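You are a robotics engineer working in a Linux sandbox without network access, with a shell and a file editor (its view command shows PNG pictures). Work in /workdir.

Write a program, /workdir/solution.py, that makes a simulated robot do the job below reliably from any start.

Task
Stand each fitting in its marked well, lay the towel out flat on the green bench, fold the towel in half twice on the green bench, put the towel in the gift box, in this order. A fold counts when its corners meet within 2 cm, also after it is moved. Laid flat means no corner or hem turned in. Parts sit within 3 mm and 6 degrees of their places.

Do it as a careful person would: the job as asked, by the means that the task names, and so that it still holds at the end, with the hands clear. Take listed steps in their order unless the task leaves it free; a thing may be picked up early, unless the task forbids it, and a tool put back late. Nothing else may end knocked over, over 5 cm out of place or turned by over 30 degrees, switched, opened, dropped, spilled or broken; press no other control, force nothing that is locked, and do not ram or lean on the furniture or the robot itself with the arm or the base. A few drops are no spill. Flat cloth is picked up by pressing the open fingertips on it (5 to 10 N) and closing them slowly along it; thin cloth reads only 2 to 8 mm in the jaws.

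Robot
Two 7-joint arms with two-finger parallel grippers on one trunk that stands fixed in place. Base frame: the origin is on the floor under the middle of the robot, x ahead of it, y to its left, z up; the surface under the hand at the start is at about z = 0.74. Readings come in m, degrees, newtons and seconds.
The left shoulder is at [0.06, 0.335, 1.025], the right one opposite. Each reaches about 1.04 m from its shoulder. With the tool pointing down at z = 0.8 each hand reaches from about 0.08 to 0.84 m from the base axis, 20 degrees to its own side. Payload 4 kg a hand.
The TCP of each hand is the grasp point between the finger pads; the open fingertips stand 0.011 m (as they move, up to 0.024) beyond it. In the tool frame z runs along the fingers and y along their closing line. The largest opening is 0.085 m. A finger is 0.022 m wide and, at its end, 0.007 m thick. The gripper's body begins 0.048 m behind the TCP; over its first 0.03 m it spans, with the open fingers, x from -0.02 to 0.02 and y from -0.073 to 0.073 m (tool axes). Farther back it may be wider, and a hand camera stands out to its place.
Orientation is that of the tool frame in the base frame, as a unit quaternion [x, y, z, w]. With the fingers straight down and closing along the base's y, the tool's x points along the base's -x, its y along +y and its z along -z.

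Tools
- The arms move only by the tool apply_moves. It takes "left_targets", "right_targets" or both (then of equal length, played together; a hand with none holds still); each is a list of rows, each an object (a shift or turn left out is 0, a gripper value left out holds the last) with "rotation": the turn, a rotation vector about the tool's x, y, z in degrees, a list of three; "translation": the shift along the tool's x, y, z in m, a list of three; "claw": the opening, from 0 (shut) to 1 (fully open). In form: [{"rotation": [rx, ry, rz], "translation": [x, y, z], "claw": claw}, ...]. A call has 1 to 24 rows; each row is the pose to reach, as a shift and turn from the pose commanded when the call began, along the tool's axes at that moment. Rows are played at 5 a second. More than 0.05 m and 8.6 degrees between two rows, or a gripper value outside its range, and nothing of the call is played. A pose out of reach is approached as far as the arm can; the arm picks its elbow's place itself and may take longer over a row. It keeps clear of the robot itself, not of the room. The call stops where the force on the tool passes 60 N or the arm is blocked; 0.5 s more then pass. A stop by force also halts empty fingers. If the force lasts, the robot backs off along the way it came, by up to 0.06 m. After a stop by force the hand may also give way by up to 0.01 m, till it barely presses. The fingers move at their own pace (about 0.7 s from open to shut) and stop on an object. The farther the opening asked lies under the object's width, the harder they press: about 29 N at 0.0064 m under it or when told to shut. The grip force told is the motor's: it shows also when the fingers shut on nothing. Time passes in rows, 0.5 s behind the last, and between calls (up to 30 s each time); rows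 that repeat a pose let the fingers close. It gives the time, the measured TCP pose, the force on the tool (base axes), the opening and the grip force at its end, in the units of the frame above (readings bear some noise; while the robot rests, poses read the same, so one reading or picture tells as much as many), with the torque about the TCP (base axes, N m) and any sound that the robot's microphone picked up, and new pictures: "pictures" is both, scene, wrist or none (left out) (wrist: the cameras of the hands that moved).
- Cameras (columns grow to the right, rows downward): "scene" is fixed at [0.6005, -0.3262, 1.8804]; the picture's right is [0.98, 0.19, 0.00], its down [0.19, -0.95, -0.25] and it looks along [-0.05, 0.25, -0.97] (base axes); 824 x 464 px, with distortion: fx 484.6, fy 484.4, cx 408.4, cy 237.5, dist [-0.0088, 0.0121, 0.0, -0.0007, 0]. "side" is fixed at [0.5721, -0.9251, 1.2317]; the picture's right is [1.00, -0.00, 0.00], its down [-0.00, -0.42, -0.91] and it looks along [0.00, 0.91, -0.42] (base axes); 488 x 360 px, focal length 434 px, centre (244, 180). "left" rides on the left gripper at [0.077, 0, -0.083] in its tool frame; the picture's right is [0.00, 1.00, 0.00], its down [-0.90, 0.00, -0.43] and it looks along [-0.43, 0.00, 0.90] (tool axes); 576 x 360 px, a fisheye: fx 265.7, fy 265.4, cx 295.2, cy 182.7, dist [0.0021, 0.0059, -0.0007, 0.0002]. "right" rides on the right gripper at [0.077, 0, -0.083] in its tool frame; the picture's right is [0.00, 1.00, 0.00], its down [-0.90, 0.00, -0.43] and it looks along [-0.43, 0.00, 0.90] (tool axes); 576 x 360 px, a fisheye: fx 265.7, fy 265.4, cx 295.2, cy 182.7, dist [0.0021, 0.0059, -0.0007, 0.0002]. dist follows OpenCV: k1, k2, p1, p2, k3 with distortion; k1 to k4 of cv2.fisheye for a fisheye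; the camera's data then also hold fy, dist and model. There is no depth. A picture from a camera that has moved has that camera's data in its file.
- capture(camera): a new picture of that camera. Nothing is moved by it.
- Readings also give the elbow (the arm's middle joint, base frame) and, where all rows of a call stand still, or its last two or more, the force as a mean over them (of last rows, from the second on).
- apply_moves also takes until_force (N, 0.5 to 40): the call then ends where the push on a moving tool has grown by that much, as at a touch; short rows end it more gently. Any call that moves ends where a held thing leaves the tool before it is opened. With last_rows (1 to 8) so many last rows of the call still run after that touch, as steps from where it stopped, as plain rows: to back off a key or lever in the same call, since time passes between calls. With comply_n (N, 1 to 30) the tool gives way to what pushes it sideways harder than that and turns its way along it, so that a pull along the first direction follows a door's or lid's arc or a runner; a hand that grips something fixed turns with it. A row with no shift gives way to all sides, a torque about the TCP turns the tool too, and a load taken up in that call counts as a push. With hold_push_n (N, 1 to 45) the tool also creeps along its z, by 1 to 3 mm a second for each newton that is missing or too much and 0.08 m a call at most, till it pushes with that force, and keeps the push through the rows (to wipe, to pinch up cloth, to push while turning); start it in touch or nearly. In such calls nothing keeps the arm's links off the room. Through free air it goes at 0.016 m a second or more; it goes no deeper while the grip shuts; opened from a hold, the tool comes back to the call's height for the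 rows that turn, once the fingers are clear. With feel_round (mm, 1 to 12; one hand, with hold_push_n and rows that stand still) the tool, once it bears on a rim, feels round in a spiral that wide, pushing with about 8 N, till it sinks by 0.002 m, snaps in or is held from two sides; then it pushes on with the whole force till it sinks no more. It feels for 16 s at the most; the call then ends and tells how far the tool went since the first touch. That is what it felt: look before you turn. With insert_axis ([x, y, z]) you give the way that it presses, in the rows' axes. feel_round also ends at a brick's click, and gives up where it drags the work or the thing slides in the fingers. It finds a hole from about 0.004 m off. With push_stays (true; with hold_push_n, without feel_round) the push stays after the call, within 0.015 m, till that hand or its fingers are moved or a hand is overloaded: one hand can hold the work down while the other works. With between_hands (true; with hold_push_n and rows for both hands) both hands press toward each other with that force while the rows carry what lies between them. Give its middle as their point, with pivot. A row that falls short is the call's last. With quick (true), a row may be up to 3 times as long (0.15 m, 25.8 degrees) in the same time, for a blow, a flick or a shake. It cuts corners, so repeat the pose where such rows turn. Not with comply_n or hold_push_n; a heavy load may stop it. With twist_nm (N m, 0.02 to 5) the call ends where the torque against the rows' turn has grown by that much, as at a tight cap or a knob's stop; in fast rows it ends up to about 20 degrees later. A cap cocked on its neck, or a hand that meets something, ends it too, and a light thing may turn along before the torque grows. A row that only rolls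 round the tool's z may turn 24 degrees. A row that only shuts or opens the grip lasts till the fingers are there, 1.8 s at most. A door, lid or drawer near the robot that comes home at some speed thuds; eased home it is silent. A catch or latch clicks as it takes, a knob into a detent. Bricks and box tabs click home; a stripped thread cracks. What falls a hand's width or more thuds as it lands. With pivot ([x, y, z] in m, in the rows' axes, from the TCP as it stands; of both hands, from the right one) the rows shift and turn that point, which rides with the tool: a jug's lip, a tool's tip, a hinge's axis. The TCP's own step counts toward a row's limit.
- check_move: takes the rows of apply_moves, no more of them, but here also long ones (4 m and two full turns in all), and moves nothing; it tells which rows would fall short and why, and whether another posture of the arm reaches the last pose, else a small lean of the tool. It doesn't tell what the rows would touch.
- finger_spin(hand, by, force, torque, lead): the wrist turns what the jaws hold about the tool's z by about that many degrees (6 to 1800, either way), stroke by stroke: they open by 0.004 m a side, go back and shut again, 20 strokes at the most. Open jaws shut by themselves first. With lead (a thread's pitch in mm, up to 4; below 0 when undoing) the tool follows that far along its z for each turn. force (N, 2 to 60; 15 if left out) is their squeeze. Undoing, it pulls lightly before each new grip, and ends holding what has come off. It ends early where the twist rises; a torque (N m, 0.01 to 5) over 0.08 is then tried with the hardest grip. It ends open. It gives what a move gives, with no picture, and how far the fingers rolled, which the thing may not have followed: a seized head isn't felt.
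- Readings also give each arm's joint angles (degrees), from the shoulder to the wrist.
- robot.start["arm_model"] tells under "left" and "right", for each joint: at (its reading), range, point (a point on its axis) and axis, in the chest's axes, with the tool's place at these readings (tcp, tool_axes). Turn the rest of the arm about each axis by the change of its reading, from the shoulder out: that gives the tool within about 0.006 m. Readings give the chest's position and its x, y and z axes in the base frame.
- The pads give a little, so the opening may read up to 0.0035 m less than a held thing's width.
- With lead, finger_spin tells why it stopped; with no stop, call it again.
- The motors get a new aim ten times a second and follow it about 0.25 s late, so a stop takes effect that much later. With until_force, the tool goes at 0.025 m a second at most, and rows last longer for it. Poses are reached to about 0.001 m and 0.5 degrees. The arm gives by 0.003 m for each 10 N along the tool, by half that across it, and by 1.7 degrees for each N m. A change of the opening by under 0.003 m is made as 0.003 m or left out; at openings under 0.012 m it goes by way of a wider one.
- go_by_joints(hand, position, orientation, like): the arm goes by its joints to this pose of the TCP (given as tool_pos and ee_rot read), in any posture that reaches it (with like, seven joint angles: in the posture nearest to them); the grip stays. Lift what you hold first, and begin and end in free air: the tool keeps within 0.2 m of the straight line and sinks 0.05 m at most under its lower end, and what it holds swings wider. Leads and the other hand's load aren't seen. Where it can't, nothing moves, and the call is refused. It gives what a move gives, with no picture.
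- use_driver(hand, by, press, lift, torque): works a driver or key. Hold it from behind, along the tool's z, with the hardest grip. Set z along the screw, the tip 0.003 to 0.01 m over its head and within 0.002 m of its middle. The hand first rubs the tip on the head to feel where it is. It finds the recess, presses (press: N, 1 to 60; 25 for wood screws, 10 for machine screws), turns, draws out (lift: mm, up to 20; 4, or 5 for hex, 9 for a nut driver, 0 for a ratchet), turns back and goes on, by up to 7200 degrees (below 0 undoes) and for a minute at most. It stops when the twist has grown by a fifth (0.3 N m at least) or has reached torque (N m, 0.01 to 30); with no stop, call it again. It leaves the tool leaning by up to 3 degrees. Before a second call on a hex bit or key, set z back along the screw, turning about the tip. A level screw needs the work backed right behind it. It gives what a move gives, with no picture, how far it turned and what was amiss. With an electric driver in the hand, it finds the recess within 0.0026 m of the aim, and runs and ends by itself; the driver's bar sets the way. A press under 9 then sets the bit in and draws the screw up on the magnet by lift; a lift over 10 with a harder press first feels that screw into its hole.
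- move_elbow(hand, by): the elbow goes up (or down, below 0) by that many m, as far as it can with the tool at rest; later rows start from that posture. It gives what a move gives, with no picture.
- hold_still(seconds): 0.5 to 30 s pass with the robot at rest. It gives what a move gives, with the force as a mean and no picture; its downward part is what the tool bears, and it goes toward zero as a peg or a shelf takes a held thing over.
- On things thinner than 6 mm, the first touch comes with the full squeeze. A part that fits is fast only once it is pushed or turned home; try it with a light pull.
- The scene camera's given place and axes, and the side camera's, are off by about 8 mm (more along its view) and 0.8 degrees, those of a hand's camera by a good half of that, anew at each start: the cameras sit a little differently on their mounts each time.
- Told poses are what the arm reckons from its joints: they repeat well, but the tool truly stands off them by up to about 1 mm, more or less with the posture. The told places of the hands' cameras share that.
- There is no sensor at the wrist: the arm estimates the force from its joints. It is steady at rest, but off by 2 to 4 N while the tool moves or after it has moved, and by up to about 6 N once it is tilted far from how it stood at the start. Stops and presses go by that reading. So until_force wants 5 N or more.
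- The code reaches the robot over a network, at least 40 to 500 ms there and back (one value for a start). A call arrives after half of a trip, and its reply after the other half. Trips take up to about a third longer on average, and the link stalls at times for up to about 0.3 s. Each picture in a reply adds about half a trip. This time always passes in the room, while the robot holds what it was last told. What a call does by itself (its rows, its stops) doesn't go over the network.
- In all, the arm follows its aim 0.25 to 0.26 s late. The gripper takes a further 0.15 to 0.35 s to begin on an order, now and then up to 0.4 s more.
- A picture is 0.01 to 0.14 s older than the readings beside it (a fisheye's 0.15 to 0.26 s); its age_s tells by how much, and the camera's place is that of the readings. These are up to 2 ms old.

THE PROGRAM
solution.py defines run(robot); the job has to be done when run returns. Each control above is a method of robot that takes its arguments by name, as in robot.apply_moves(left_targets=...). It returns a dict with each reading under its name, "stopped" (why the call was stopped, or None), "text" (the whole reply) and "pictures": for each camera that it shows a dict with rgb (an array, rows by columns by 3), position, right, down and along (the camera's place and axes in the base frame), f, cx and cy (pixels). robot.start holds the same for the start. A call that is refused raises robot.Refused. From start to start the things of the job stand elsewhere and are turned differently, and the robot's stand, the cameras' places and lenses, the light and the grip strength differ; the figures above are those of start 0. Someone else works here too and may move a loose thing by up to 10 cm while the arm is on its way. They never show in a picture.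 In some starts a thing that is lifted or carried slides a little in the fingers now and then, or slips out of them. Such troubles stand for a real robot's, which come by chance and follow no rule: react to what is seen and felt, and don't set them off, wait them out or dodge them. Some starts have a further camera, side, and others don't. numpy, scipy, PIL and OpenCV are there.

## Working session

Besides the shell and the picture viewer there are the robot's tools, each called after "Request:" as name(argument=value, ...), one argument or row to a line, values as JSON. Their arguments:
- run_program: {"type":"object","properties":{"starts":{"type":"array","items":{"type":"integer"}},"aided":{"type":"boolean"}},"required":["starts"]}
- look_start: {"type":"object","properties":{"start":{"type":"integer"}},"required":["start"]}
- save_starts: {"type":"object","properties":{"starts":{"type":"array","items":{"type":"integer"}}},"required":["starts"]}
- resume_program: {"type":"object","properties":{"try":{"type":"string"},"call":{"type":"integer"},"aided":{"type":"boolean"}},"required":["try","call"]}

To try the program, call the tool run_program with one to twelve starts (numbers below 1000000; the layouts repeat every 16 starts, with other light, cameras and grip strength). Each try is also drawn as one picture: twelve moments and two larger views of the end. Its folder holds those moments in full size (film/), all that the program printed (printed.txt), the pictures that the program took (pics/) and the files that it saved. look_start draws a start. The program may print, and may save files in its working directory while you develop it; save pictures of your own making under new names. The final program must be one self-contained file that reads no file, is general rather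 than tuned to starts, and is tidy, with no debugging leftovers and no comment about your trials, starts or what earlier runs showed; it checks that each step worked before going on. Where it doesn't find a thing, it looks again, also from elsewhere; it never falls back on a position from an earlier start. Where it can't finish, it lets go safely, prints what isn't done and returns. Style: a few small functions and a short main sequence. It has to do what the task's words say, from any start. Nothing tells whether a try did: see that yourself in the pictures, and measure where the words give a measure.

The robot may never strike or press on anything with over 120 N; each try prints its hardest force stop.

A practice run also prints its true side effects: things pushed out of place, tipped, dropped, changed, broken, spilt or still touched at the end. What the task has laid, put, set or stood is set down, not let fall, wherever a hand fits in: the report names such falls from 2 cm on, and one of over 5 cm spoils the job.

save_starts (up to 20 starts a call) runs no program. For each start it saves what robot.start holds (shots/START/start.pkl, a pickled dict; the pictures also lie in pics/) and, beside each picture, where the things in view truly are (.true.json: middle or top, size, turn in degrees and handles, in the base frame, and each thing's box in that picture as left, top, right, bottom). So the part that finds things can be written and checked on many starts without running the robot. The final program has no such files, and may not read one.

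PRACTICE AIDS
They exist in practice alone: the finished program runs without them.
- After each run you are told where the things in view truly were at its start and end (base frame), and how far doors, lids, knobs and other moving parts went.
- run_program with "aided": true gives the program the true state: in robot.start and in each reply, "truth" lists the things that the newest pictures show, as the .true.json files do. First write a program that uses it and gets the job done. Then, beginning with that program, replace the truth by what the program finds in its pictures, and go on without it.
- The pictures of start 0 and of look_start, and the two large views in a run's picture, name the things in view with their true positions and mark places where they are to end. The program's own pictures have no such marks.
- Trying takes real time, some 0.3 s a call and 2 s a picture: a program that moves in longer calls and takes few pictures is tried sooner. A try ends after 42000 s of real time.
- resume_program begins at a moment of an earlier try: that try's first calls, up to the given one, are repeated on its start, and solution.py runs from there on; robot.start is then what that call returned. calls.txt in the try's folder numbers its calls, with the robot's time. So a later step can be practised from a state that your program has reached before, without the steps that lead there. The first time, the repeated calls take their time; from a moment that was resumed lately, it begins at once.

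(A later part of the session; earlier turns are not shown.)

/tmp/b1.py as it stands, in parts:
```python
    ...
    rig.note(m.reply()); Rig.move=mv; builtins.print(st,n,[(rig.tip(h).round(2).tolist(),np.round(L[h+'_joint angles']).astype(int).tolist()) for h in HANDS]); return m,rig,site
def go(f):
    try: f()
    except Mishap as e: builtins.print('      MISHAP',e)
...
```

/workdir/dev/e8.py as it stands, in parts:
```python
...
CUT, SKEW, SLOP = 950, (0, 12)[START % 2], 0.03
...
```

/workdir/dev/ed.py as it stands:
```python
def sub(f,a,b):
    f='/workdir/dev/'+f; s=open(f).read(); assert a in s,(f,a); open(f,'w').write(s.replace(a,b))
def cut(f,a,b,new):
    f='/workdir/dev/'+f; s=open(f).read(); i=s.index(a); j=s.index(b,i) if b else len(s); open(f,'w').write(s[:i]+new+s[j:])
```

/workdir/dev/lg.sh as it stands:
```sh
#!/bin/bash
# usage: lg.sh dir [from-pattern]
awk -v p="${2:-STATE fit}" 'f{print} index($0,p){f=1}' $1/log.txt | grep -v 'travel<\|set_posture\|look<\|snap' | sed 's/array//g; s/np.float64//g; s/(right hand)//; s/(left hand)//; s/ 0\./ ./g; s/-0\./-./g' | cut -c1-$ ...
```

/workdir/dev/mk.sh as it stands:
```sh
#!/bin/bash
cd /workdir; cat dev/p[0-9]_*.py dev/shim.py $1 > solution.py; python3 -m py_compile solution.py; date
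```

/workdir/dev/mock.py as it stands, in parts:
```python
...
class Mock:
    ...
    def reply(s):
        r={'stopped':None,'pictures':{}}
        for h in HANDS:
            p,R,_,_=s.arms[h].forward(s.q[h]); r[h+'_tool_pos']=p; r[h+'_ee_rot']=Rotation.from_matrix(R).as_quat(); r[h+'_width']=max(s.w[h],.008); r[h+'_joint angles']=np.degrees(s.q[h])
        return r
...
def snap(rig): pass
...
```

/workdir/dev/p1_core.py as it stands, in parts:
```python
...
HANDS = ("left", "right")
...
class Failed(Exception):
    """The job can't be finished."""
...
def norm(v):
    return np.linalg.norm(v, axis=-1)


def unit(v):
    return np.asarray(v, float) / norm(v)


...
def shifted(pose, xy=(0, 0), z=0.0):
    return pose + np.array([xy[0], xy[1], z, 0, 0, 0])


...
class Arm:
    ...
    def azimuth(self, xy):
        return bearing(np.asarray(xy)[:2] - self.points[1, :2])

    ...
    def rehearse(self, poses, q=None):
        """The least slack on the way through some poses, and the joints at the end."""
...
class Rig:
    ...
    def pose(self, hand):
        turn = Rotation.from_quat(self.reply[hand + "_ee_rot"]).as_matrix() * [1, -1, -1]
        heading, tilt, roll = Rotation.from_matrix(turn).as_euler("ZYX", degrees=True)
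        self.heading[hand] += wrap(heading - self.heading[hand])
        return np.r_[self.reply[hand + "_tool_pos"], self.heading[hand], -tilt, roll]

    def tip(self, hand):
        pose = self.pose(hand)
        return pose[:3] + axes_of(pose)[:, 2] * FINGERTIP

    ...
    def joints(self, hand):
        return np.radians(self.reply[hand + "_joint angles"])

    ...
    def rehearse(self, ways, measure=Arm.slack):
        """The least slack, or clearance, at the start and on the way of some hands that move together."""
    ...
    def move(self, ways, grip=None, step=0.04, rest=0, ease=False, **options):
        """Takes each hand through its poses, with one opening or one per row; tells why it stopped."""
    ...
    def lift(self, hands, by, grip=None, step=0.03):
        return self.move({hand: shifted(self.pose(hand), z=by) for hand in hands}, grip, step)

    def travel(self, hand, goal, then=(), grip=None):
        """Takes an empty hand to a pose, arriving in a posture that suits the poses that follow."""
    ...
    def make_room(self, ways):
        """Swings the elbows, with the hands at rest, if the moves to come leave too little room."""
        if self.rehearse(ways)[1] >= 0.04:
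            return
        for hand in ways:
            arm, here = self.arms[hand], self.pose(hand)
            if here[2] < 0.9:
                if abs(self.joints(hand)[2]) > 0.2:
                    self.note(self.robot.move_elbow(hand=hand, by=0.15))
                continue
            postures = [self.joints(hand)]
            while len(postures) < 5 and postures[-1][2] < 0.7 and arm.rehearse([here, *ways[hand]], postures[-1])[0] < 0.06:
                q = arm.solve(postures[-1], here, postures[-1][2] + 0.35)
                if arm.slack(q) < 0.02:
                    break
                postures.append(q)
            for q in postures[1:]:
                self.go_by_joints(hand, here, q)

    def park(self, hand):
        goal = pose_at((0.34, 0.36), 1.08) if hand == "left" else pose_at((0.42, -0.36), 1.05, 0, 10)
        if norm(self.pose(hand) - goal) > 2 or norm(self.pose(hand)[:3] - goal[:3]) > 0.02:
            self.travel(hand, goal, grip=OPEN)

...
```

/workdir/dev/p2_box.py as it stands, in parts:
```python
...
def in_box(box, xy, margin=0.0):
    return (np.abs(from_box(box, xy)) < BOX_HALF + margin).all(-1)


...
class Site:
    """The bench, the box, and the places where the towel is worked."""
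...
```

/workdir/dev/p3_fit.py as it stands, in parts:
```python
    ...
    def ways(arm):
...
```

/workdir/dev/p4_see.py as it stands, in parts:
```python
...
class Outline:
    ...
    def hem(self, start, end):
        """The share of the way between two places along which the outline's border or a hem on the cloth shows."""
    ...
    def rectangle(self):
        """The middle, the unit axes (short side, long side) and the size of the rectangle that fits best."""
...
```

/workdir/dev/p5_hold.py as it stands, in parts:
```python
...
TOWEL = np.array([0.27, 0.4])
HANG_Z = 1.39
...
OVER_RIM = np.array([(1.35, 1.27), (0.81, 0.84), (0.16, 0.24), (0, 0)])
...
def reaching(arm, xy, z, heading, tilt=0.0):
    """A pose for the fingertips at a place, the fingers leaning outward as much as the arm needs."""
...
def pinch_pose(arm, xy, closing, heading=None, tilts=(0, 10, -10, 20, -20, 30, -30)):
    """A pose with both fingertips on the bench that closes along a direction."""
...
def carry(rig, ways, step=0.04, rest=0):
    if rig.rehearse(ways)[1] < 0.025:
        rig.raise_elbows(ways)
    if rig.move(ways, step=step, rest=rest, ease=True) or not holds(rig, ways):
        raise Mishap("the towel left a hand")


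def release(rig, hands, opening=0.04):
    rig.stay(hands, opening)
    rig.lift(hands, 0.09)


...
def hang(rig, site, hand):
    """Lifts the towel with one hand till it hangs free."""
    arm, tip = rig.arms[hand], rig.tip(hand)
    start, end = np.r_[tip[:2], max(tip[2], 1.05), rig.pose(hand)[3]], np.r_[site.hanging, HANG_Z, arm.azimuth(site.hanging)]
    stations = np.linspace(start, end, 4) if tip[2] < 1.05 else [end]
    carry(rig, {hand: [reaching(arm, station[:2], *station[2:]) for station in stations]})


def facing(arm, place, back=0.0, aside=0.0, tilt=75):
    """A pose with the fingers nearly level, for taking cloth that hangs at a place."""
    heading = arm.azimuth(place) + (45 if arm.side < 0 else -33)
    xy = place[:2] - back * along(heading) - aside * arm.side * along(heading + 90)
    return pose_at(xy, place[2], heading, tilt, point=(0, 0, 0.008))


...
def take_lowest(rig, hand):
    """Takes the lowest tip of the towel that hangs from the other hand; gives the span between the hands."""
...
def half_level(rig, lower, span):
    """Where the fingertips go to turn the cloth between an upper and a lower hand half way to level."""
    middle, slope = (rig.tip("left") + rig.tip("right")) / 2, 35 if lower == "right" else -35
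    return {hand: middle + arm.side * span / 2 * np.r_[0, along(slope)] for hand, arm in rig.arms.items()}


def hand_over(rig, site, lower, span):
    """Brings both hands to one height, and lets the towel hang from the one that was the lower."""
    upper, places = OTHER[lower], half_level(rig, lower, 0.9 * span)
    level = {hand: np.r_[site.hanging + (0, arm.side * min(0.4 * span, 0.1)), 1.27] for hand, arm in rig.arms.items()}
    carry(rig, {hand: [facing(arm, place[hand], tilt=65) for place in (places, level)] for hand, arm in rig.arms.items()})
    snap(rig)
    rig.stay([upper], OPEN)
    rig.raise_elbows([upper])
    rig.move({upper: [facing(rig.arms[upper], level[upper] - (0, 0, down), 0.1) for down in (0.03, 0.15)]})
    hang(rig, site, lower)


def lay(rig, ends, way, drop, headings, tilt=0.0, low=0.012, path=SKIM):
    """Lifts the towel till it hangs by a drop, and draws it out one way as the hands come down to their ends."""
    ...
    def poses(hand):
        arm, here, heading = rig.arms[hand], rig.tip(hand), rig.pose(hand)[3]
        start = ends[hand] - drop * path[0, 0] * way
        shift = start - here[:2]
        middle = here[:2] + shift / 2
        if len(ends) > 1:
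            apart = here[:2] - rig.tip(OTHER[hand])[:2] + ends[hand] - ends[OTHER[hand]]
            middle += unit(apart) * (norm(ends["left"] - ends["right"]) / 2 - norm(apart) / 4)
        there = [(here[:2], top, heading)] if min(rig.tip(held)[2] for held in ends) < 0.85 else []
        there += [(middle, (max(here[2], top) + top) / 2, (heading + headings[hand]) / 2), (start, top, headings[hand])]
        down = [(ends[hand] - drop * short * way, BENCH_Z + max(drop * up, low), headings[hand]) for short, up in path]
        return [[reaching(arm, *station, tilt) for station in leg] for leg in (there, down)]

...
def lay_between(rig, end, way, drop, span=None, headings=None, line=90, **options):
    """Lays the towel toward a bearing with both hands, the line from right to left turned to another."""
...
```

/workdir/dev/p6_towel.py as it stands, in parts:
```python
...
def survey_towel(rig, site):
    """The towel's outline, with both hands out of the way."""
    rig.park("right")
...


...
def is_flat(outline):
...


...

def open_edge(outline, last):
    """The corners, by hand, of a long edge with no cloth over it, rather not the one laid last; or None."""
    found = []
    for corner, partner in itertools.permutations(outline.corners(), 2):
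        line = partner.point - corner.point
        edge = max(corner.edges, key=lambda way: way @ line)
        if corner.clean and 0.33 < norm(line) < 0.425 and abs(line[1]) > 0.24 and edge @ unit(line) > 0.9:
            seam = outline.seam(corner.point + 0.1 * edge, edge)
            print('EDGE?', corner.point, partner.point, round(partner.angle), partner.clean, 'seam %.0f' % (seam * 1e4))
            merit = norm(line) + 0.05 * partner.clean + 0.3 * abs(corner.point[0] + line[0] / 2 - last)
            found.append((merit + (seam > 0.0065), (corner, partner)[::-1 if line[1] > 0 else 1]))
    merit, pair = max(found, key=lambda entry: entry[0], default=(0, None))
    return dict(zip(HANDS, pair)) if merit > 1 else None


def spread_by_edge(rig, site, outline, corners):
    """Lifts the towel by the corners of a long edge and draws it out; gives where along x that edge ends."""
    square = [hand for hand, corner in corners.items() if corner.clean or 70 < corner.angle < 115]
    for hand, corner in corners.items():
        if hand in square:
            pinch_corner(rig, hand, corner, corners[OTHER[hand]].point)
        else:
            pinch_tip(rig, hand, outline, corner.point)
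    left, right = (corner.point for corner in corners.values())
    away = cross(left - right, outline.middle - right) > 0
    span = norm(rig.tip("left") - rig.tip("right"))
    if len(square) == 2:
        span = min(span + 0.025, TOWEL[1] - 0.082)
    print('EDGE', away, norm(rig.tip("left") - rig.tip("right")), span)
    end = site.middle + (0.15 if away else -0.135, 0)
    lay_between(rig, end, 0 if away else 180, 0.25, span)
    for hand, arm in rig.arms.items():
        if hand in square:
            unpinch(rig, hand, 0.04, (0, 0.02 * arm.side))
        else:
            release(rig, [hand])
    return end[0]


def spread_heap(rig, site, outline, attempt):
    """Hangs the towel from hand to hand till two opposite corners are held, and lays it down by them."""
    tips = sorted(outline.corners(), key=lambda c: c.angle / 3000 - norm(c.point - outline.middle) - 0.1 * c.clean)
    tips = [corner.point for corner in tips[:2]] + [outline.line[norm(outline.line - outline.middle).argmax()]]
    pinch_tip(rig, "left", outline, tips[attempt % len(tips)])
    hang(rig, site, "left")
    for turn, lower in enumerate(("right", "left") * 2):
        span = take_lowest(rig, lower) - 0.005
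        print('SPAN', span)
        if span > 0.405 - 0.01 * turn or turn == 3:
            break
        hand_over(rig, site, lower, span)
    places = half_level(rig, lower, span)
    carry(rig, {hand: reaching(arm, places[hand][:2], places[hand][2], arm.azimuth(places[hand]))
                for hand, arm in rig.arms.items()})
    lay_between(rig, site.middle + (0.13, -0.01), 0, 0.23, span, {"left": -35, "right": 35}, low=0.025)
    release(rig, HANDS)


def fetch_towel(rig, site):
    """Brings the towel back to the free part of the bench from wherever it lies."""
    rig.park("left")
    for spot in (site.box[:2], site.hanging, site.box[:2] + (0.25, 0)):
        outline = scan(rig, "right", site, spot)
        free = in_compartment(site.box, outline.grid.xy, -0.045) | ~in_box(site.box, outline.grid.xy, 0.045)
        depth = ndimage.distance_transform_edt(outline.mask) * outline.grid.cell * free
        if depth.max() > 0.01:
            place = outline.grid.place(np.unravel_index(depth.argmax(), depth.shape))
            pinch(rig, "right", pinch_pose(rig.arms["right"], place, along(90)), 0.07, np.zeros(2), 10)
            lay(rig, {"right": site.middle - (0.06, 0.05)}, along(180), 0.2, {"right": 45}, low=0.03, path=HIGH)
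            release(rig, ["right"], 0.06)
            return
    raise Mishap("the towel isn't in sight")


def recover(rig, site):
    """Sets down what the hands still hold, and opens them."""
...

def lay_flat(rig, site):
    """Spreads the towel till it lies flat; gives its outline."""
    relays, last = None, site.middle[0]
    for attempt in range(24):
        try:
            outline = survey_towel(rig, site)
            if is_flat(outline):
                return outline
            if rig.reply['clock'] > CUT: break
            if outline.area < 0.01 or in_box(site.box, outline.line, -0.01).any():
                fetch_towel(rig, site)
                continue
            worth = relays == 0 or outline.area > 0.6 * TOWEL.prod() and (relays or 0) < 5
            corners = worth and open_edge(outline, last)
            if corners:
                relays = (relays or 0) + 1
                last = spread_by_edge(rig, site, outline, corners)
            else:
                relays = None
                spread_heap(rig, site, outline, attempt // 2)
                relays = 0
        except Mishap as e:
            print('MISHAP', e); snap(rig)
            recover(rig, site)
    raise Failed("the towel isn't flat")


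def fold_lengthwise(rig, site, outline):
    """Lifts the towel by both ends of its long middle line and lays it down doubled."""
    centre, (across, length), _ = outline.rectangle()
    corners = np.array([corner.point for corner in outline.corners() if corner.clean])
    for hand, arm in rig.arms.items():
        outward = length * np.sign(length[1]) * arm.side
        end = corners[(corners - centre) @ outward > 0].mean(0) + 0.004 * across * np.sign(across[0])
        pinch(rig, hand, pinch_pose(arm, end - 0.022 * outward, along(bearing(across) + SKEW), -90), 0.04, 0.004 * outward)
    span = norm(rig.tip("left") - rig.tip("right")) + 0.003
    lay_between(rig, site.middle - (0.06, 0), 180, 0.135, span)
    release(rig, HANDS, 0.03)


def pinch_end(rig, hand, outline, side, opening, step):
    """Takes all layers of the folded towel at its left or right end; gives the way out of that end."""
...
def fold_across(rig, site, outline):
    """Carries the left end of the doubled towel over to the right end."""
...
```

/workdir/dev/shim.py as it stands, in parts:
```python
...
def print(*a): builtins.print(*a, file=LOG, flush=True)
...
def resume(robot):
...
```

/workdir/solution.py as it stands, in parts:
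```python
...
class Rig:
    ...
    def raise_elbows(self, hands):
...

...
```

```bash
cd /workdir; cat > /tmp/e.py <<'E'
exec(open('/workdir/dev/ed.py').read())
sub('p1_core.py','''            postures = [self.joints(hand)]
            while len(postures) < 5 and postures[-1][2] < 0.7 and arm.rehearse([here, *ways[hand]], postures[-1])[0] < 0.06:''','''            postures, way = [self.joints(hand)], np.vstack([here, ways[hand]])
            while len(postures) < 5 and postures[-1][2] < 0.6 and arm.rehearse(way, postures[-1])[0] < 0.06:''')
sub('p1_core.py','''        if self.rehearse(ways)[1] >= 0.04:''','''        if self.rehearse(ways)[1] >= (0.05 if self.pose(next(iter(ways)))[2] > 0.9 else 0.025):''')
sub('p5_hold.py','''    if rig.rehearse(ways)[1] < 0.025:
        rig.raise_elbows(ways)
''','''    rig.make_room(ways)
''')
sub('p5_hold.py','''    rig.raise_elbows([upper])
    rig.move({upper: [facing(rig.arms[upper], level[upper] - (0, 0, down), 0.1) for down in (0.03, 0.15)]})
''','''    retreat = {upper: [facing(rig.arms[upper], level[upper] - (0, 0, down), 0.1) for down in (0.03, 0.15)]}
    rig.make_room(retreat)
    rig.move(retreat)
''')
sub('p5_hold.py','''    start, end = np.r_[tip[:2], max(tip[2], 1.05), rig.pose(hand)[3]], np.r_[site.hanging, HANG_Z, arm.azimuth(site.hanging)]
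''','''    start = np.r_[np.minimum(tip[:2], arm.walls - 0.19), max(tip[2], 1.05), rig.pose(hand)[3]]
    end = np.r_[site.hanging, HANG_Z, arm.azimuth(site.hanging)]
''')
sub('p5_hold.py','''        there = [(here[:2], top, heading)] if''','''        there = [(np.minimum(here[:2], arm.walls - 0.14), top, heading)] if''')
cut('p6_towel.py','def open_edge','def spread_by_edge','''def open_edge(outline, site, laid):
    """The corners, by hand, of a long edge with no cloth over it, rather not one laid lately; or None."""
    found = []
    for corner, partner in itertools.permutations(outline.corners(), 2):
        line = partner.point - corner.point
        if corner.clean and 0.33 < norm(line) < 0.425 and abs(line[1]) > 0.24 and (corner.edges @ unit(line)).max() > 0.87:
            shown = outline.hem(corner.point, partner.point)
            repeats = sum(abs(corner.point[0] + line[0] / 2 - x) < 0.1 for x in laid[-2:])
            again = bool(laid) and abs(corner.point[0] + line[0] / 2 - laid[-1]) < 0.1
            print('EDGE?', corner.point, partner.point, round(partner.angle), partner.clean, 'hem %.2f' % shown, repeats, again)
            if shown > 0.55:
                found.append((min(shown, 0.9) + 0.15 * partner.clean - 0.1 * again * repeats, line[1] > 0, (corner, partner)))
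    if not found:
        return None
    _, leftward, pair = max(found, key=lambda entry: entry[0])
    return dict(zip(HANDS, pair[::-1] if leftward else pair))


''')
sub('p6_towel.py','def open_edge(outline, site, laid)','def open_edge(outline, laid)')
cut('p6_towel.py','''    for turn, lower in enumerate(("right", "left") * 2):''','def fetch_towel','''    span = 0
    for turn, lower in enumerate(("right", "left") * 2):
        before, span = span, take_lowest(rig, lower) - 0.005
        print('SPAN', span)
        if span > 0.405 or span > 0.34 and before > 0.27 or turn == 3:
            break
        hand_over(rig, site, lower, span)
    places = half_level(rig, lower, span)
    carry(rig, {hand: reaching(arm, places[hand][:2], places[hand][2], arm.azimuth(places[hand]))
                for hand, arm in rig.arms.items()})
    lay_between(rig, site.middle + (0.13, -0.01), 0, 0.23, min(span, 0.385), {"left": -WH, "right": WH}, low=0.025)
    release(rig, HANDS)


''')
cut('p6_towel.py','def lay_flat','def fold_lengthwise','''def lay_flat(rig, site):
    """Spreads the towel till it lies flat; gives its outline."""
    laid, fresh = [], False
    for attempt in range(24):
        try:
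            outline = survey_towel(rig, site)
            if is_flat(outline):
                return outline
            if rig.reply['clock'] > CUT: break
            if outline.area < 0.01 or in_box(site.box, outline.line, -0.01).any():
                fetch_towel(rig, site)
                continue
            promising = outline.area > (0.38 if fresh else 0.72) * TOWEL.prod() and len(laid) < 6
            corners, fresh = promising and open_edge(outline, laid), False
            if corners:
                laid.append(np.inf)
                laid[-1] = spread_by_edge(rig, site, outline, corners)
            else:
                laid = []
                spread_heap(rig, site, outline, attempt // 2)
                fresh = True
        except Mishap as e:
            print('MISHAP', e); snap(rig)
            recover(rig, site)
    raise Failed("the towel isn't flat")


''')
E
python3 /tmp/e.py; sed -i 's/^def go(f)/WH=90\ndef go(f)/; s/go(lambda:rig.move({.left.:\[facing(rig.arms\[.left.\],l-(0,0,d),.1) for d in (.03,.15)\]}))/W={"left":[facing(rig.arms["left"],l-(0,0,d),.1) for d in (.03,.15)]}; rig.make_room(W); go(lambda:rig.move(W))/' /tmp/b1.py; python3 /tmp/b1.py 2>&1 | cut -c1-130; for s in 2 13; do bash dev/lg.sh runs/011_start$s "STATE flat" 150 | grep -v EDGE; done
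```

```text
2 164 [([0.61, -0.07, 1.23], [20, 12, -19, 86, 11, 23, -8]), ([0.64, -0.06, 1.02], [2, 40, 9, 102, -96, 73, 140])]
      hand_over<<lambda> (np.float64(0.087), 'right', 'cam', 'tcp', 0, [26, 48, 49, 103, -110, 98, 134])
      hand_over<<lambda> (np.float64(0.119), 'left', 'wall', 'u2', 1, [23, 15, 23, 81, -70, 62, 82])
      hand_over<<lambda> (np.float64(0.045), 'left', 'wall', 'wrist', 6, [22, 23, 42, 116, -97, 82, 131])
      hang<hand_over (np.float64(0.13), 'right', 'wall', 'fin', 0, [32, 24, 65, 79, -87, 95, 92])
4 227 [([0.66, -0.07, 1.23], [28, 17, -8, 80, 7, 24, -6]), ([0.69, -0.02, 1.05], [-8, 42, -14, 88, -85, 58, 127])]
      hand_over<<lambda> (np.float64(0.034), 'left', 'tcp', 'cam', 0, [69, 20, 52, 81, -44, 30, 33])
      hand_over<<lambda> (np.float64(0.109), 'left', 'tcp', 'tcp', 1, [27, 22, 31, 73, -74, 65, 80])
      hand_over<<lambda> (np.float64(0.062), 'left', 'wall', 'wrist', 3, [16, 16, 29, 96, -88, 72, 106])
      hang<hand_over (np.float64(0.184), 'right', 'wall', 'fin', 0, [26, 30, 59, 70, -90, 93, 88])
4 495 [([0.66, -0.07, 1.31], [15, 19, -29, 64, 19, 40, -11]), ([0.7, -0.09, 1.07], [-7, 38, -2, 90, -89, 65, 126])]
      hand_over<<lambda> (np.float64(0.116), 'right', 'cam', 'tcp', 1, [18, 40, 40, 91, -101, 85, 120])
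      hand_over<<lambda> (np.float64(0.132), 'left', 'wall', 'u2', 0, [25, 20, 30, 75, -74, 65, 80])
      hand_over<<lambda> (np.float64(0.045), 'left', 'wall', 'wrist', 6, [24, 27, 46, 111, -101, 84, 127])
      hang<hand_over (np.float64(0.186), 'right', 'wall', 'fin', 0, [20, 26, 48, 71, -84, 88, 88])
12 173 [([0.66, -0.06, 1.23], [26, 16, -10, 80, 8, 24, -6]), ([0.69, -0.14, 1.02], [-16, 42, -9, 97, -90, 62, 136])]
      hand_over<<lambda> (np.float64(0.11), 'right', 'wall', 'fin', 0, [20, 51, 52, 98, -112, 98, 129])
      hand_over<<lambda> (np.float64(0.124), 'left', 'wall', 'u2', 0, [24, 21, 28, 73, -73, 64, 80])
      hand_over<<lambda> (np.float64(0.047), 'left', 'wall', 'wrist', 3, [28, 17, 47, 97, -91, 78, 107])
      hang<hand_over (np.float64(0.134), 'right', 'wall', 'fin', 0, [27, 30, 65, 72, -92, 96, 88])
13 242 [([0.66, -0.02, 1.31], [6, 16, -35, 68, 20, 39, -12]), ([0.59, 0.04, 1.01], [2, 42, -7, 99, -91, 63, 139])]
      hand_over<<lambda> (np.float64(0.124), 'left', 'wall', 'wrist', 5, [23, 12, 34, 91, -74, 63, 90])
      hand_over<<lambda> (np.float64(0.154), 'left', 'wall', 'wrist', 0, [24, 18, 34, 79, -74, 66, 82])
      hand_over<<lambda> (np.float64(0.057), 'left', 'wall', 'wrist', 3, [13, 13, 34, 101, -87, 74, 108])
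      hang<hand_over (np.float64(0.178), 'right', 'wall', 'fin', 0, [31, 33, 68, 69, -96, 98, 87])
4 451 [([0.67, 0.02, 1.26], [-16, 23, -34, 72, -44, 47, 67]), ([0.67, -0.15, 1.26], [-14, 22, -4, 71, -63, 71, 83])]
      <lambda><go (np.float64(0.05), 'left', 'wall', 'wrist', 6, [22, 27, 42, 110, -100, 81, 128])
5 465 [([0.62, 0.02, 1.26], [-17, 17, -32, 81, -52, 49, 74]), ([0.62, -0.15, 1.26], [-2, 16, 15, 79, -69, 78, 89])]
      <lambda><go (np.float64(0.043), 'left', 'wall', 'wrist', 3, [30, 12, 49, 103, -88, 78, 109])
6 211 [([0.67, 0.02, 1.26], [-16, 23, -36, 72, -43, 46, 67]), ([0.67, -0.15, 1.26], [-2, 21, 14, 72, -70, 76, 86])]
      <lambda><go (np.float64(0.051), 'left', 'wall', 'wrist', 3, [25, 17, 44, 97, -91, 77, 107])
13 201 [([0.67, 0.07, 1.26], [-23, 21, -36, 76, -46, 48, 69]), ([0.67, -0.1, 1.26], [-16, 25, -18, 67, -56, 67, 80])]
      <lambda><go (np.float64(0.063), 'left', 'wall', 'wrist', 6, [-29, 23, -20, 112, -90, 57, 131])
6 422 [([0.6, 0.42, 0.75], [16, 54, 14, 85, 25, 48, -115]), ([0.42, -0.36, 1.05], [7, -1, 12, 103, 0, 68, 5])]
      hang<<lambda> (np.float64(0.031), 'left', 'wall', 'cam', 0, [16, 54, 14, 85, 25, 48, -115])
7 218 [([0.6, 0.49, 0.75], [8, 53, 13, 87, 28, 43, -109]), ([0.42, -0.36, 1.05], [17, -1, 23, 104, -1, 67, 6])]
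      hang<<lambda> (np.float64(0.05), 'left', 'wall', 'cam', 0, [8, 53, 13, 87, 28, 43, -109])
11 135 [([0.57, 0.45, 0.75], [11, 54, 11, 85, 25, 53, -123]), ([0.42, -0.36, 1.05], [22, -1, 28, 104, 0, 68, 5])]
      hang<<lambda> (np.float64(0.045), 'left', 'wall', 'cam', 0, [11, 54, 11, 85, 25, 53, -123])
253 483s(2) pinch<fold_lengthwise L .4382 .3437 .7978 h-87 t-0 r0 w40.4 F-1,-2,3  
254 485s(7) pinch<fold_lengthwise L .4384 .3436 .7666 h-87 t-0 r0 w40.8 F-3,-1,5 !9 : the force on the tool changed by as much as w 
      T [[.571 .373 .743] [.296 .361 .745] [.325 .004 .743] [.587 -.02 .743]] .98 .758
255 493s(41) pinch<fold_lengthwise L .4387 .3463 .7681 h-87 t0 r-0 w6.4 F-3,-2,7  
      T [[.554 .381 .743] [.314 .37 .744] [.317 -.013 .744] [.592 -.015 .743]] .96 .757
256 494s(5) pinch<fold_lengthwise L .4381 .3474 .7731 h-87 t-0 r-0 w6.0 F-2,1,-0  
      T [[.556 .382 .743] [.314 .37 .744] [.316 -.014 .743] [.592 -.014 .743]] .96 .762
      T [[.556 .382 .743] [.315 .371 .744] [.316 -.014 .743] [.592 -.014 .743]] .96 .763
258 499s(11) pinch<fold_lengthwise R .4528 .0098 .7978 h-87 t-0 r0 w40.4 F-1,-0,1  
259 501s(17) pinch<fold_lengthwise R .4539 .0096 .7668 h-87 t-0 r0 w40.4 F-2,-2,0 !9 : the force on the tool changed by as much as  
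      T [[.556 .382 .743] [.315 .371 .744] [.317 -.014 .743] [.592 -.014 .743]] .96 .763
260 505s(30) pinch<fold_lengthwise R .4542 .0086 .7675 h-87 t-1 r0 w4.8 F-2,2,7  
      T [[.559 .38 .743] [.315 .371 .744] [.334 -.02 .743] [.573 -.018 .743]] .91 .763
261 506s(9) pinch<fold_lengthwise R .4537 .0060 .7716 h-87 t0 r-0 w4.4 F-1,1,-3  
      T [[.559 .377 .743] [.315 .37 .744] [.333 -.021 .743] [.573 -.02 .743]] .92 .763
262 510s(49) carry<lay L .6060 .3473 .9476 h-89 t-0 r-0 w6.0 F-2,-1,2 R .6057 .0022 .9476 h-90 t0 r-0 w4.4 F-1,0,-1  
      T [[.609 .369 .8] [.592 .371 .801] [.606 -.016 .801] [.616 -.024 .8]] .08 .937
      T [[.608 .369 .8] [.592 .371 .801] [.605 -.016 .801] [.615 -.024 .8]] .08 .937
      T [[.608 .369 .8] [.592 .371 .801] [.604 -.016 .801] [.614 -.024 .8]] .08 .937
265 515s(50) carry<lay L .4103 .3474 .7747 h-89 t-0 r-0 w6.0 F-0,0,1 R .4108 .0034 .7753 h-90 t-0 r0 w4.8 F2,-1,3  
      T [[.533 .372 .748] [.527 .372 .743] [.52 -.021 .746] [.532 -.026 .749]] .49 .765
      T [[.533 .372 .748] [.527 .372 .743] [.52 -.021 .746] [.533 -.026 .749]] .49 .766
268 516s(12) release<fold_lengthwise L .4105 .3474 .7747 h-89 t-0 r-0 w30.0 F-0,1,1 R .4108 .0033 .7743 h-90 t-0 r0 w29.6 F1,-0,-0  
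      T [[.539 .368 .748] [.533 .368 .743] [.531 -.016 .746] [.544 -.02 .749]] .52 .759
269 518s(8) lift<release L .4096 .3472 .8648 h-89 t-0 r0 w30.0 F-2,-2,1 R .4105 .0032 .8648 h-90 t-0 r0 w29.6 F-1,-1,-2  
      T [[.539 .368 .748] [.533 .369 .743] [.531 -.016 .745] [.544 -.02 .749]] .53 .759
OUTLINE area .508 c [0.4726 .1735] ang 1 size [0.136 .396] [([0.407, -.032], 83, 1), ([0.544, -.022], 88, 1), ([0.538, .368], 92, 1), ([0.404, .375], 
STATE fold1 276
279 533s(3) pinch<pinch_end L .4704 .3519 .7983 h1 t0 r-6 w60.4 F-2,0,1  
280 536s(9) pinch<pinch_end L .4706 .3516 .7625 h1 t0 r-6 w60.4 F-4,1,3 !9 : the force on the tool changed by as much as w 
      T [[.539 .368 .748] [.533 .368 .743] [.531 -.016 .745] [.544 -.02 .749]] .53 .759
281 539s(26) pinch<pinch_end L .4728 .3283 .7682 h0 t0 r-9 w8.4 F0,2,9  
      T [[.522 .36 .767] [.51 .359 .747] [.528 -.013 .745] [.541 -.017 .749]] .48 .772
282 540s(11) pinch<pinch_end L .4708 .3235 .7732 h1 t-1 r-0 w8.4 F-2,2,1  
      T [[.524 .352 .77] [.509 .357 .757] [.528 -.013 .745] [.541 -.017 .749]] .48 .777
      T [[.524 .352 .77] [.509 .356 .757] [.528 -.013 .745] [.541 -.017 .749]] .48 .777
285 546s(49) carry<fold_across L .4745 .0390 .7939 h0 t-1 r0 w8.4 F0,1,2  
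      T [[.533 .06 .786] [.524 .063 .779] [.529 -.015 .745] [.541 -.02 .749]] .26 .798
286 547s(9) carry<fold_across L .4748 .0341 .7873 h0 t-1 r0 w8.4 F0,1,2  
      T [[.534 .054 .779] [.527 .056 .771] [.529 -.017 .745] [.542 -.021 .749]] .27 .791
289 548s(12) fold_across<fold_and_box L .4747 .0343 .7873 h0 t-1 r0 w40.4 F-0,1,1  
      T [[.541 .014 .79] [.535 .019 .785] [.529 -.017 .745] [.542 -.021 .749]] .27 .798
290 552s(14) fold_across<fold_and_box L .4761 -.0356 .8683 h0 t-0 r0 w40.4 F-1,0,-1  
      T [[.538 -.023 .759] [.536 -.003 .768] [.529 -.017 .744] [.542 -.021 .749]] .28 .783
OUTLINE area .258 c [0.4744 .073 ] ang -0 size [0.1373 .201 ] [([0.403, -.026], 87, 1), ([0.541, -.028], 89, 1), ([0.541, .169], 85, 0), ([0.402, .165
STATE fold2 296
BOX [ .3561 -.1983 -.0257] [ .3451 -.1953 -.0257]
302 568s(3) pinch<pinch_end R .4750 .0012 .7984 h-0 t0 r9 w80.4 F-3,-1,-1  
303 571s(13) pinch<pinch_end R .4747 .0012 .7603 h-0 t0 r9 w80.4 F-2,-1,1 !10 : the force on the tool changed by as much as 
      T [[.538 -.023 .759] [.536 -.002 .768] [.529 -.017 .744] [.542 -.021 .748]] .28 .783
304 574s(38) pinch<pinch_end R .4763 .0316 .7722 h0 t0 r18 w13.6 F-3,-6,11  
      T [[.532 .003 .771] [.534 .047 .794] [.517 .006 .75] [.525 -.004 .75]] .22 .8
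305 575s(22) pinch<pinch_end R .4759 .0409 .7771 h0 t0 r0 w13.2 F-2,0,3  
      T [[.532 .014 .783] [.531 .062 .796] [.516 .01 .764] [.521 -.002 .766]] .21 .807
308 581s(112) carry<lay R .5224 -.1604 .9611 h-90 t1 r-0 w12.4 F-1,2,-4  
      T [[.505 -.221 .966] [.559 -.215 .973] [.498 -.209 .94] [.488 -.211 .941]] .07 .988
      T [[.505 -.221 .966] [.558 -.215 .973] [.498 -.209 .94] [.488 -.211 .941]] .07 .988
      T [[.505 -.221 .966] [.559 -.215 .973] [.498 -.209 .94] [.488 -.211 .941]] .07 .988
311 585s(77) carry<lay R .3257 -.1572 .7858 h-90 t5 r-8 w12.4 F2,-1,1  
      T [[.307 -.215 .804] [.35 -.217 .803] [.295 -.204 .772] [.287 -.207 .775]] .21 .813
314 587s(26) box_towel<fold_and_box R .3002 -.1577 .7844 h-90 t6 r-8 w65.2 F0,-1,-2  
      T [[.26 -.217 .762] [.279 -.219 .771] [.27 -.213 .747] [.254 -.217 .75]] .26 .784
317 588s(14) lift<box_towel R .3000 -.1574 .8747 h-90 t5 r-8 w65.2 F-1,-0,-4  
      T [[.259 -.219 .759] [.277 -.22 .769] [.27 -.214 .747] [.254 -.218 .749]] .26 .781
OUTLINE area .262 c [ .3581 -.155 ] ang 88 size [0.1398 .2004] []
RESULT True
449 878s(4) pinch<fold_lengthwise L .5041 .3997 .7979 h-78 t-0 r0 w40.5 F-0,0,-0  
450 880s(9) pinch<fold_lengthwise L .5044 .3991 .7669 h-78 t-0 r0 w40.5 F1,1,2 !9 : the force on the tool changed by as much as w 
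      T [[.374 .027 .744] [.638 .034 .746] [.638 .423 .743] [.363 .421 .744]] .99 .75
451 884s(25) pinch<fold_lengthwise L .5049 .4018 .7684 h-78 t0 r0 w4.1 F0,-1,6  
      T [[.366 .037 .744] [.639 .034 .746] [.62 .43 .743] [.386 .428 .743]] .95 .757
452 885s(8) pinch<fold_lengthwise L .5039 .4028 .7728 h-78 t-0 r-0 w4.1 F1,0,-1  
      T [[.366 .038 .744] [.639 .035 .746] [.621 .43 .743] [.386 .428 .743]] .95 .761
      T [[.366 .038 .744] [.639 .035 .746] [.622 .43 .743] [.386 .428 .743]] .95 .761
454 892s(20) pinch<fold_lengthwise R .5087 .0559 .7977 h-78 t-0 r0 w40.5 F3,-2,-1  
455 894s(16) pinch<fold_lengthwise R .5087 .0546 .7669 h-78 t0 r0 w40.5 F2,-0,4 !9 : the force on the tool changed by as much as  
456 898s(28) pinch<fold_lengthwise R .5082 .0523 .7676 h-78 t-0 r0 w3.2 F0,0,7  
      T [[.386 .034 .743] [.624 .031 .746] [.622 .427 .743] [.386 .428 .743]] .9 .761
457 899s(7) pinch<fold_lengthwise R .5076 .0506 .7707 h-78 t0 r-0 w2.7 F2,-1,1  
      T [[.388 .033 .743] [.628 .033 .746] [.622 .428 .743] [.386 .428 .743]] .92 .761
458 903s(38) carry<lay L .6054 .4041 .9476 h-79 t-0 r0 w4.1 F0,0,-2 R .6036 .0450 .9483 h-79 t-4 r9 w2.4 F-0,1,-0  
      T [[.604 .033 .804] [.633 .041 .814] [.605 .426 .801] [.596 .427 .799]] .12 .941
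      T [[.604 .033 .804] [.634 .042 .814] [.6 .426 .801] [.592 .426 .799]] .11 .941
      T [[.603 .034 .804] [.632 .042 .813] [.603 .426 .801] [.595 .426 .799]] .11 .94
461 909s(30) carry<lay L .4108 .4037 .7760 h-79 t0 r0 w4.1 F2,0,2 R .4095 .0470 .7748 h-78 t-0 r0 w2.4 F2,0,0  
      T [[.524 .033 .743] [.531 .037 .751] [.53 .432 .747] [.522 .429 .743]] .5 .772
      T [[.524 .033 .743] [.531 .037 .751] [.53 .432 .747] [.521 .429 .743]] .5 .772
      T [[.524 .033 .743] [.532 .037 .751] [.53 .432 .747] [.522 .429 .743]] .5 .772
464 911s(11) release<fold_lengthwise L .4107 .4037 .7750 h-79 t0 r0 w29.9 F2,0,0 R .4098 .0469 .7748 h-78 t-0 r0 w30.4 F1,0,-0  
      T [[.525 .034 .743] [.533 .038 .751] [.54 .427 .747] [.531 .424 .743]] .5 .774
465 912s(6) lift<release L .4106 .4035 .8655 h-79 t0 r0 w29.9 F0,0,-1 R .4094 .0477 .8648 h-78 t-0 r0 w30.4 F2,-1,1  
      T [[.526 .034 .743] [.534 .038 .751] [.54 .427 .747] [.531 .424 .743]] .5 .775
OUTLINE area .500 c [0.4732 .2341] ang -1 size [0.1369 .3916] [([0.413, .037], 105, 1), ([0.531, .038], 94, 1), ([0.54, .429], 91, 1), ([0.404, .435],
STATE fold1 472
474 928s(3) pinch<pinch_end L .4750 .4102 .7976 h-0 t-0 r-6 w60.4 F-0,0,-1  
475 931s(8) pinch<pinch_end L .4751 .4104 .7627 h-1 t-0 r-6 w60.4 F0,1,2 !9 : the force on the tool changed by as much as w 
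476 934s(36) pinch<pinch_end L .4770 .3871 .7693 h-1 t0 r-9 w10.0 F-0,4,11  
      T [[.527 .039 .743] [.534 .044 .751] [.534 .405 .771] [.519 .412 .75]] .47 .778
477 936s(15) pinch<pinch_end L .4762 .3808 .7739 h-1 t0 r-1 w8.8 F1,0,5  
      T [[.527 .039 .743] [.534 .044 .751] [.532 .398 .778] [.518 .406 .76]] .46 .784
      T [[.527 .039 .743] [.534 .044 .751] [.532 .398 .779] [.518 .406 .76]] .46 .784
480 942s(56) carry<fold_across L .4724 .1018 .7869 h-0 t-0 r-0 w8.3 F1,0,1  
      T [[.528 .037 .743] [.535 .041 .751] [.533 .111 .784] [.52 .122 .77]] .26 .795
481 943s(8) carry<fold_across L .4723 .1002 .7852 h-0 t-0 r-0 w8.3 F1,1,0  
      T [[.528 .037 .743] [.535 .041 .751] [.532 .109 .783] [.519 .12 .769]] .26 .794
484 946s(10) fold_across<fold_and_box L .4722 .1002 .7851 h-0 t-0 r-0 w40.5 F0,0,-0  
      T [[.528 .037 .743] [.535 .041 .752] [.537 .078 .788] [.526 .087 .79]] .26 .795
485 949s(12) fold_across<fold_and_box L .4710 .0300 .8650 h-0 t-0 r-0 w40.5 F-0,1,-0  
      T [[.528 .037 .743] [.535 .041 .751] [.532 .044 .758] [.527 .06 .763]] .26 .785
OUTLINE area .253 c [0.4724 .1396] ang -3 size [0.1395 .1938] [([0.399, .044], 89, 1), ([0.533, .041], 95, 1), ([0.546, .228], 87, 0), ([0.406, .235],
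STATE fold2 491
BOX [ .4559 -.1473 -.18  ] [ .445  -.1443 -.18  ]
496 966s(5) pinch<pinch_end R .4689 .0728 .7979 h-3 t-0 r9 w80.4 F2,-2,0  
497 969s(13) pinch<pinch_end R .4691 .0725 .7600 h-3 t0 r9 w80.4 F1,-1,4 !10 : the force on the tool changed by as much as 
      T [[.528 .037 .743] [.535 .041 .751] [.532 .044 .758] [.526 .06 .763]] .26 .784
498 973s(41) pinch<pinch_end R .4725 .1017 .7693 h-3 t0 r18 w17.2 F2,-4,10  
      T [[.512 .07 .749] [.514 .056 .751] [.529 .063 .778] [.526 .109 .802]] .22 .802
499 974s(23) pinch<pinch_end R .4723 .1111 .7759 h-3 t-0 r-0 w16.8 F1,-1,7  
      T [[.514 .071 .759] [.51 .06 .77] [.533 .083 .801] [.526 .131 .802]] .22 .808
      T [[.514 .071 .76] [.511 .06 .771] [.533 .083 .801] [.526 .131 .802]] .22 .809
      T [[.514 .071 .759] [.511 .06 .77] [.533 .083 .801] [.526 .131 .802]] .22 .809
502 981s(103) carry<lay R .6229 -.1104 .9604 h-90 t1 r-0 w14.8 F2,-1,-2  
      T [[.583 -.148 .934] [.578 -.153 .95] [.608 -.181 .986] [.647 -.168 .981]] .09 .993
      T [[.583 -.147 .934] [.578 -.153 .95] [.608 -.182 .986] [.647 -.168 .981]] .08 .993
      T [[.583 -.147 .934] [.578 -.153 .95] [.608 -.181 .986] [.647 -.168 .981]] .08 .993
505 986s(59) carry<lay R .4216 -.1091 .7852 h-90 t-0 r0 w14.8 F3,-3,1  
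      T [[.383 -.145 .757] [.375 -.15 .776] [.398 -.178 .805] [.441 -.168 .806]] .21 .819
      T [[.383 -.145 .757] [.376 -.15 .776] [.398 -.178 .805] [.441 -.168 .806]] .21 .819
508 988s(19) box_towel<fold_and_box R .3959 -.1094 .7850 h-90 t-0 r0 w65.6 F2,0,-2  
      T [[.359 -.169 .747] [.358 -.171 .755] [.362 -.175 .763] [.38 -.17 .768]] .25 .785
511 990s(12) lift<box_towel R .3961 -.1093 .8747 h-90 t-0 r0 w65.6 F3,-1,-0  
      T [[.359 -.169 .747] [.359 -.173 .755] [.362 -.175 .761] [.38 -.17 .768]] .25 .782
OUTLINE area .273 c [ .46   -.1056] ang 89 size [0.1416 .2058] []
RESULT True
```

```bash
cd /workdir; cat dev/e7.py; grep -h BOX runs/011_*/log.txt | cut -c1-80; cat > dev/e9.py <<'E'
CUT, SKEW, SLOP, WH = 9e9, 0, 0.03, 90
def stroke(rig, hand, outline, by, force):
    centre, (across, length), size = outline.rectangle()
    far, right = across * np.sign(across[0]), -length * np.sign(length[1])
    spot = centre + (size[0] / 2 - 0.022) * far + (size[1] / 2 - 0.04) * right
    pose = pinch_pose(rig.arms[hand], spot, right, 0)
    rig.travel(hand, shifted(pose, z=0.08), [pose], 0.0)
    rig.move({hand: shifted(pose, z=0.025)}, rest=1)
    rig.move({hand: shifted(pose, z=-0.005)}, step=0.003, until_force=force)
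    snap1(rig)
    touch = rig.pose(hand)
    rig.move({hand: shifted(touch, by * right)}, step=0.003, rest=1)
    rig.lift([hand], 0.07)
    snap1(rig)
def snap1(rig): rig.robot.capture(camera='scene')
def relay(rig, site, side, low, hand='right'):
    o = survey_towel(rig, site)
    if hand == 'right': rig.park('left')
    out = pinch_end(rig, hand, o, side, 0.08, 0.013); snap(rig)
    end = site.middle + (0, -0.08 + 0.06 * side)
    lay(rig, {hand: end}, np.array([0, side]), 0.15, {hand: 0}, low=low, path=OVER_RIM)
    rig.move({hand: [shifted(rig.pose(hand), (0, 0.025 * share * side)) for share in (0.3, 0.6, 1, 1)]}, [0.035, 0.05, 0.065])
    rig.lift([hand], 0.09); snap(rig)
    print('RELAYED', side, low)
def run(robot):
    spy, rig, bench, box, name = resume(robot); site = Site(bench, box)
    try:
        o = survey_towel(rig, site); rig.park('left')
        stroke(rig, 'right', o, 0.012, 5); print('STROKED')
        o = survey_towel(rig, site)
        fold_across(rig, site, o); print('FOLDED'); snap(rig)
        relay(rig, site, 1, 0.018)
        relay(rig, site, -1, 0.04)
        survey_towel(rig, site)
    except (Failed, Mishap) as e:
        builtins.print('FAILED', e); print('FAILED', e)
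    finally:
        pickle.dump(spy.log, open('log.pkl', 'wb'))
E
bash dev/mk.sh dev/e9.py
```

```text
def run(robot):
    spy, rig, bench, box, stage = resume(robot)
    site = Site(bench, box)
    try:
        o = survey_towel(rig, site)
        if stage == 'flat':
            fold_lengthwise(rig, site, o)
            o = survey_towel(rig, site); snap(rig)
            save_state(rig, 'fold1', bench=bench, box=box); stage = 'fold1'
        if stage == 'fold1':
            fold_across(rig, site, o)
            o = survey_towel(rig, site); snap(rig)
            save_state(rig, 'fold2', bench=bench, box=box)
        box_towel(rig, site, o); rig.park('left')
        show(rig, scan(rig, 'right', site, box[:2], .33)); rig.park('right'); snap(rig)
    except (Failed, Mishap) as e:
        builtins.print('FAILED', e); print('FAILED', e); snap(rig)
BOX [ 0.4454 -0.1462 -0.0814] [ 0.4444 -0.1452 -0.0814]
BOX [ 0.4442 -0.0957  0.0827] [ 0.4452 -0.0947  0.0827]
BOX [ 0.4072 -0.196   0.1483] [ 0.3942 -0.195   0.1483]
BOX [ 0.444  -0.1453 -0.18  ] [ 0.445  -0.1443 -0.18  ]
BOX [ 0.4559 -0.1473 -0.18  ] [ 0.445  -0.1443 -0.18  ]
BOX [ 0.3561 -0.1983 -0.0257] [ 0.3451 -0.1953 -0.0257]
BOX [ 0.2945 -0.1551 -0.1885] [ 0.3455 -0.1442 -0.1885]
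BOX [ 0.494  -0.1966 -0.0234] [ 0.495  -0.1956 -0.0234]
BOX [ 0.492  -0.1966 -0.0234] [ 0.495  -0.1956 -0.0234]
BOX [ 0.4939 -0.094  -0.0808] [ 0.4949 -0.095  -0.0808]
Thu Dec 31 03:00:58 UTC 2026
```

Request:
resume_program(
  try="011_start2",
  call=276,
  aided=true,
)

```text
start 2: the program ran to its end; ended at 659 s after 85 calls; force stops 0; side effects: none; picture: runs/012_start2/film.png
truly, at the start (base frame, m): bath plug middle [0.523, -0.317, 0.757], turned 5.0 degrees; drain strainer middle [0.533, -0.138, 0.758], turned -120.0 degrees; suction hook middle [0.539, -0.009, 0.759], turned 90.0 degrees; suction hook middle [0.602, -0.302, 0.759], turned 143.0 degrees; towel middle [0.356, 0.125, 0.768], its own corners [[0.334, 0.23, 0.743], [0.366, 0.154, 0.743], [0.461, 0.036, 0.743], [0.37, 0.212, 0.75]], 19% lying open; green bench top [0.485, 0.02, 0.74], turned -90.0 degrees; gift box top [0.345, -0.158, 0.744], turned -90.0 degrees; gift box middle [0.345, -0.195, 0.757], turned -90.0 degrees
truly, at the end (base frame, m): bath plug middle [0.252, -0.29, 0.761], turned 137.0 degrees; drain strainer middle [0.312, -0.29, 0.762], turned -76.0 degrees; suction hook middle [0.372, -0.289, 0.763], turned 106.0 degrees; suction hook middle [0.429, -0.289, 0.763], turned 117.0 degrees; towel middle [0.469, 0.061, 0.752], its own corners [[0.53, -0.041, 0.755], [0.53, -0.022, 0.768], [0.529, -0.028, 0.743], [0.54, -0.04, 0.746]], 26% lying open; green bench top [0.485, 0.02, 0.74], turned -90.0 degrees; gift box top [0.345, -0.158, 0.744], turned -90.0 degrees; gift box middle [0.345, -0.195, 0.757], turned -90.0 degrees
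```

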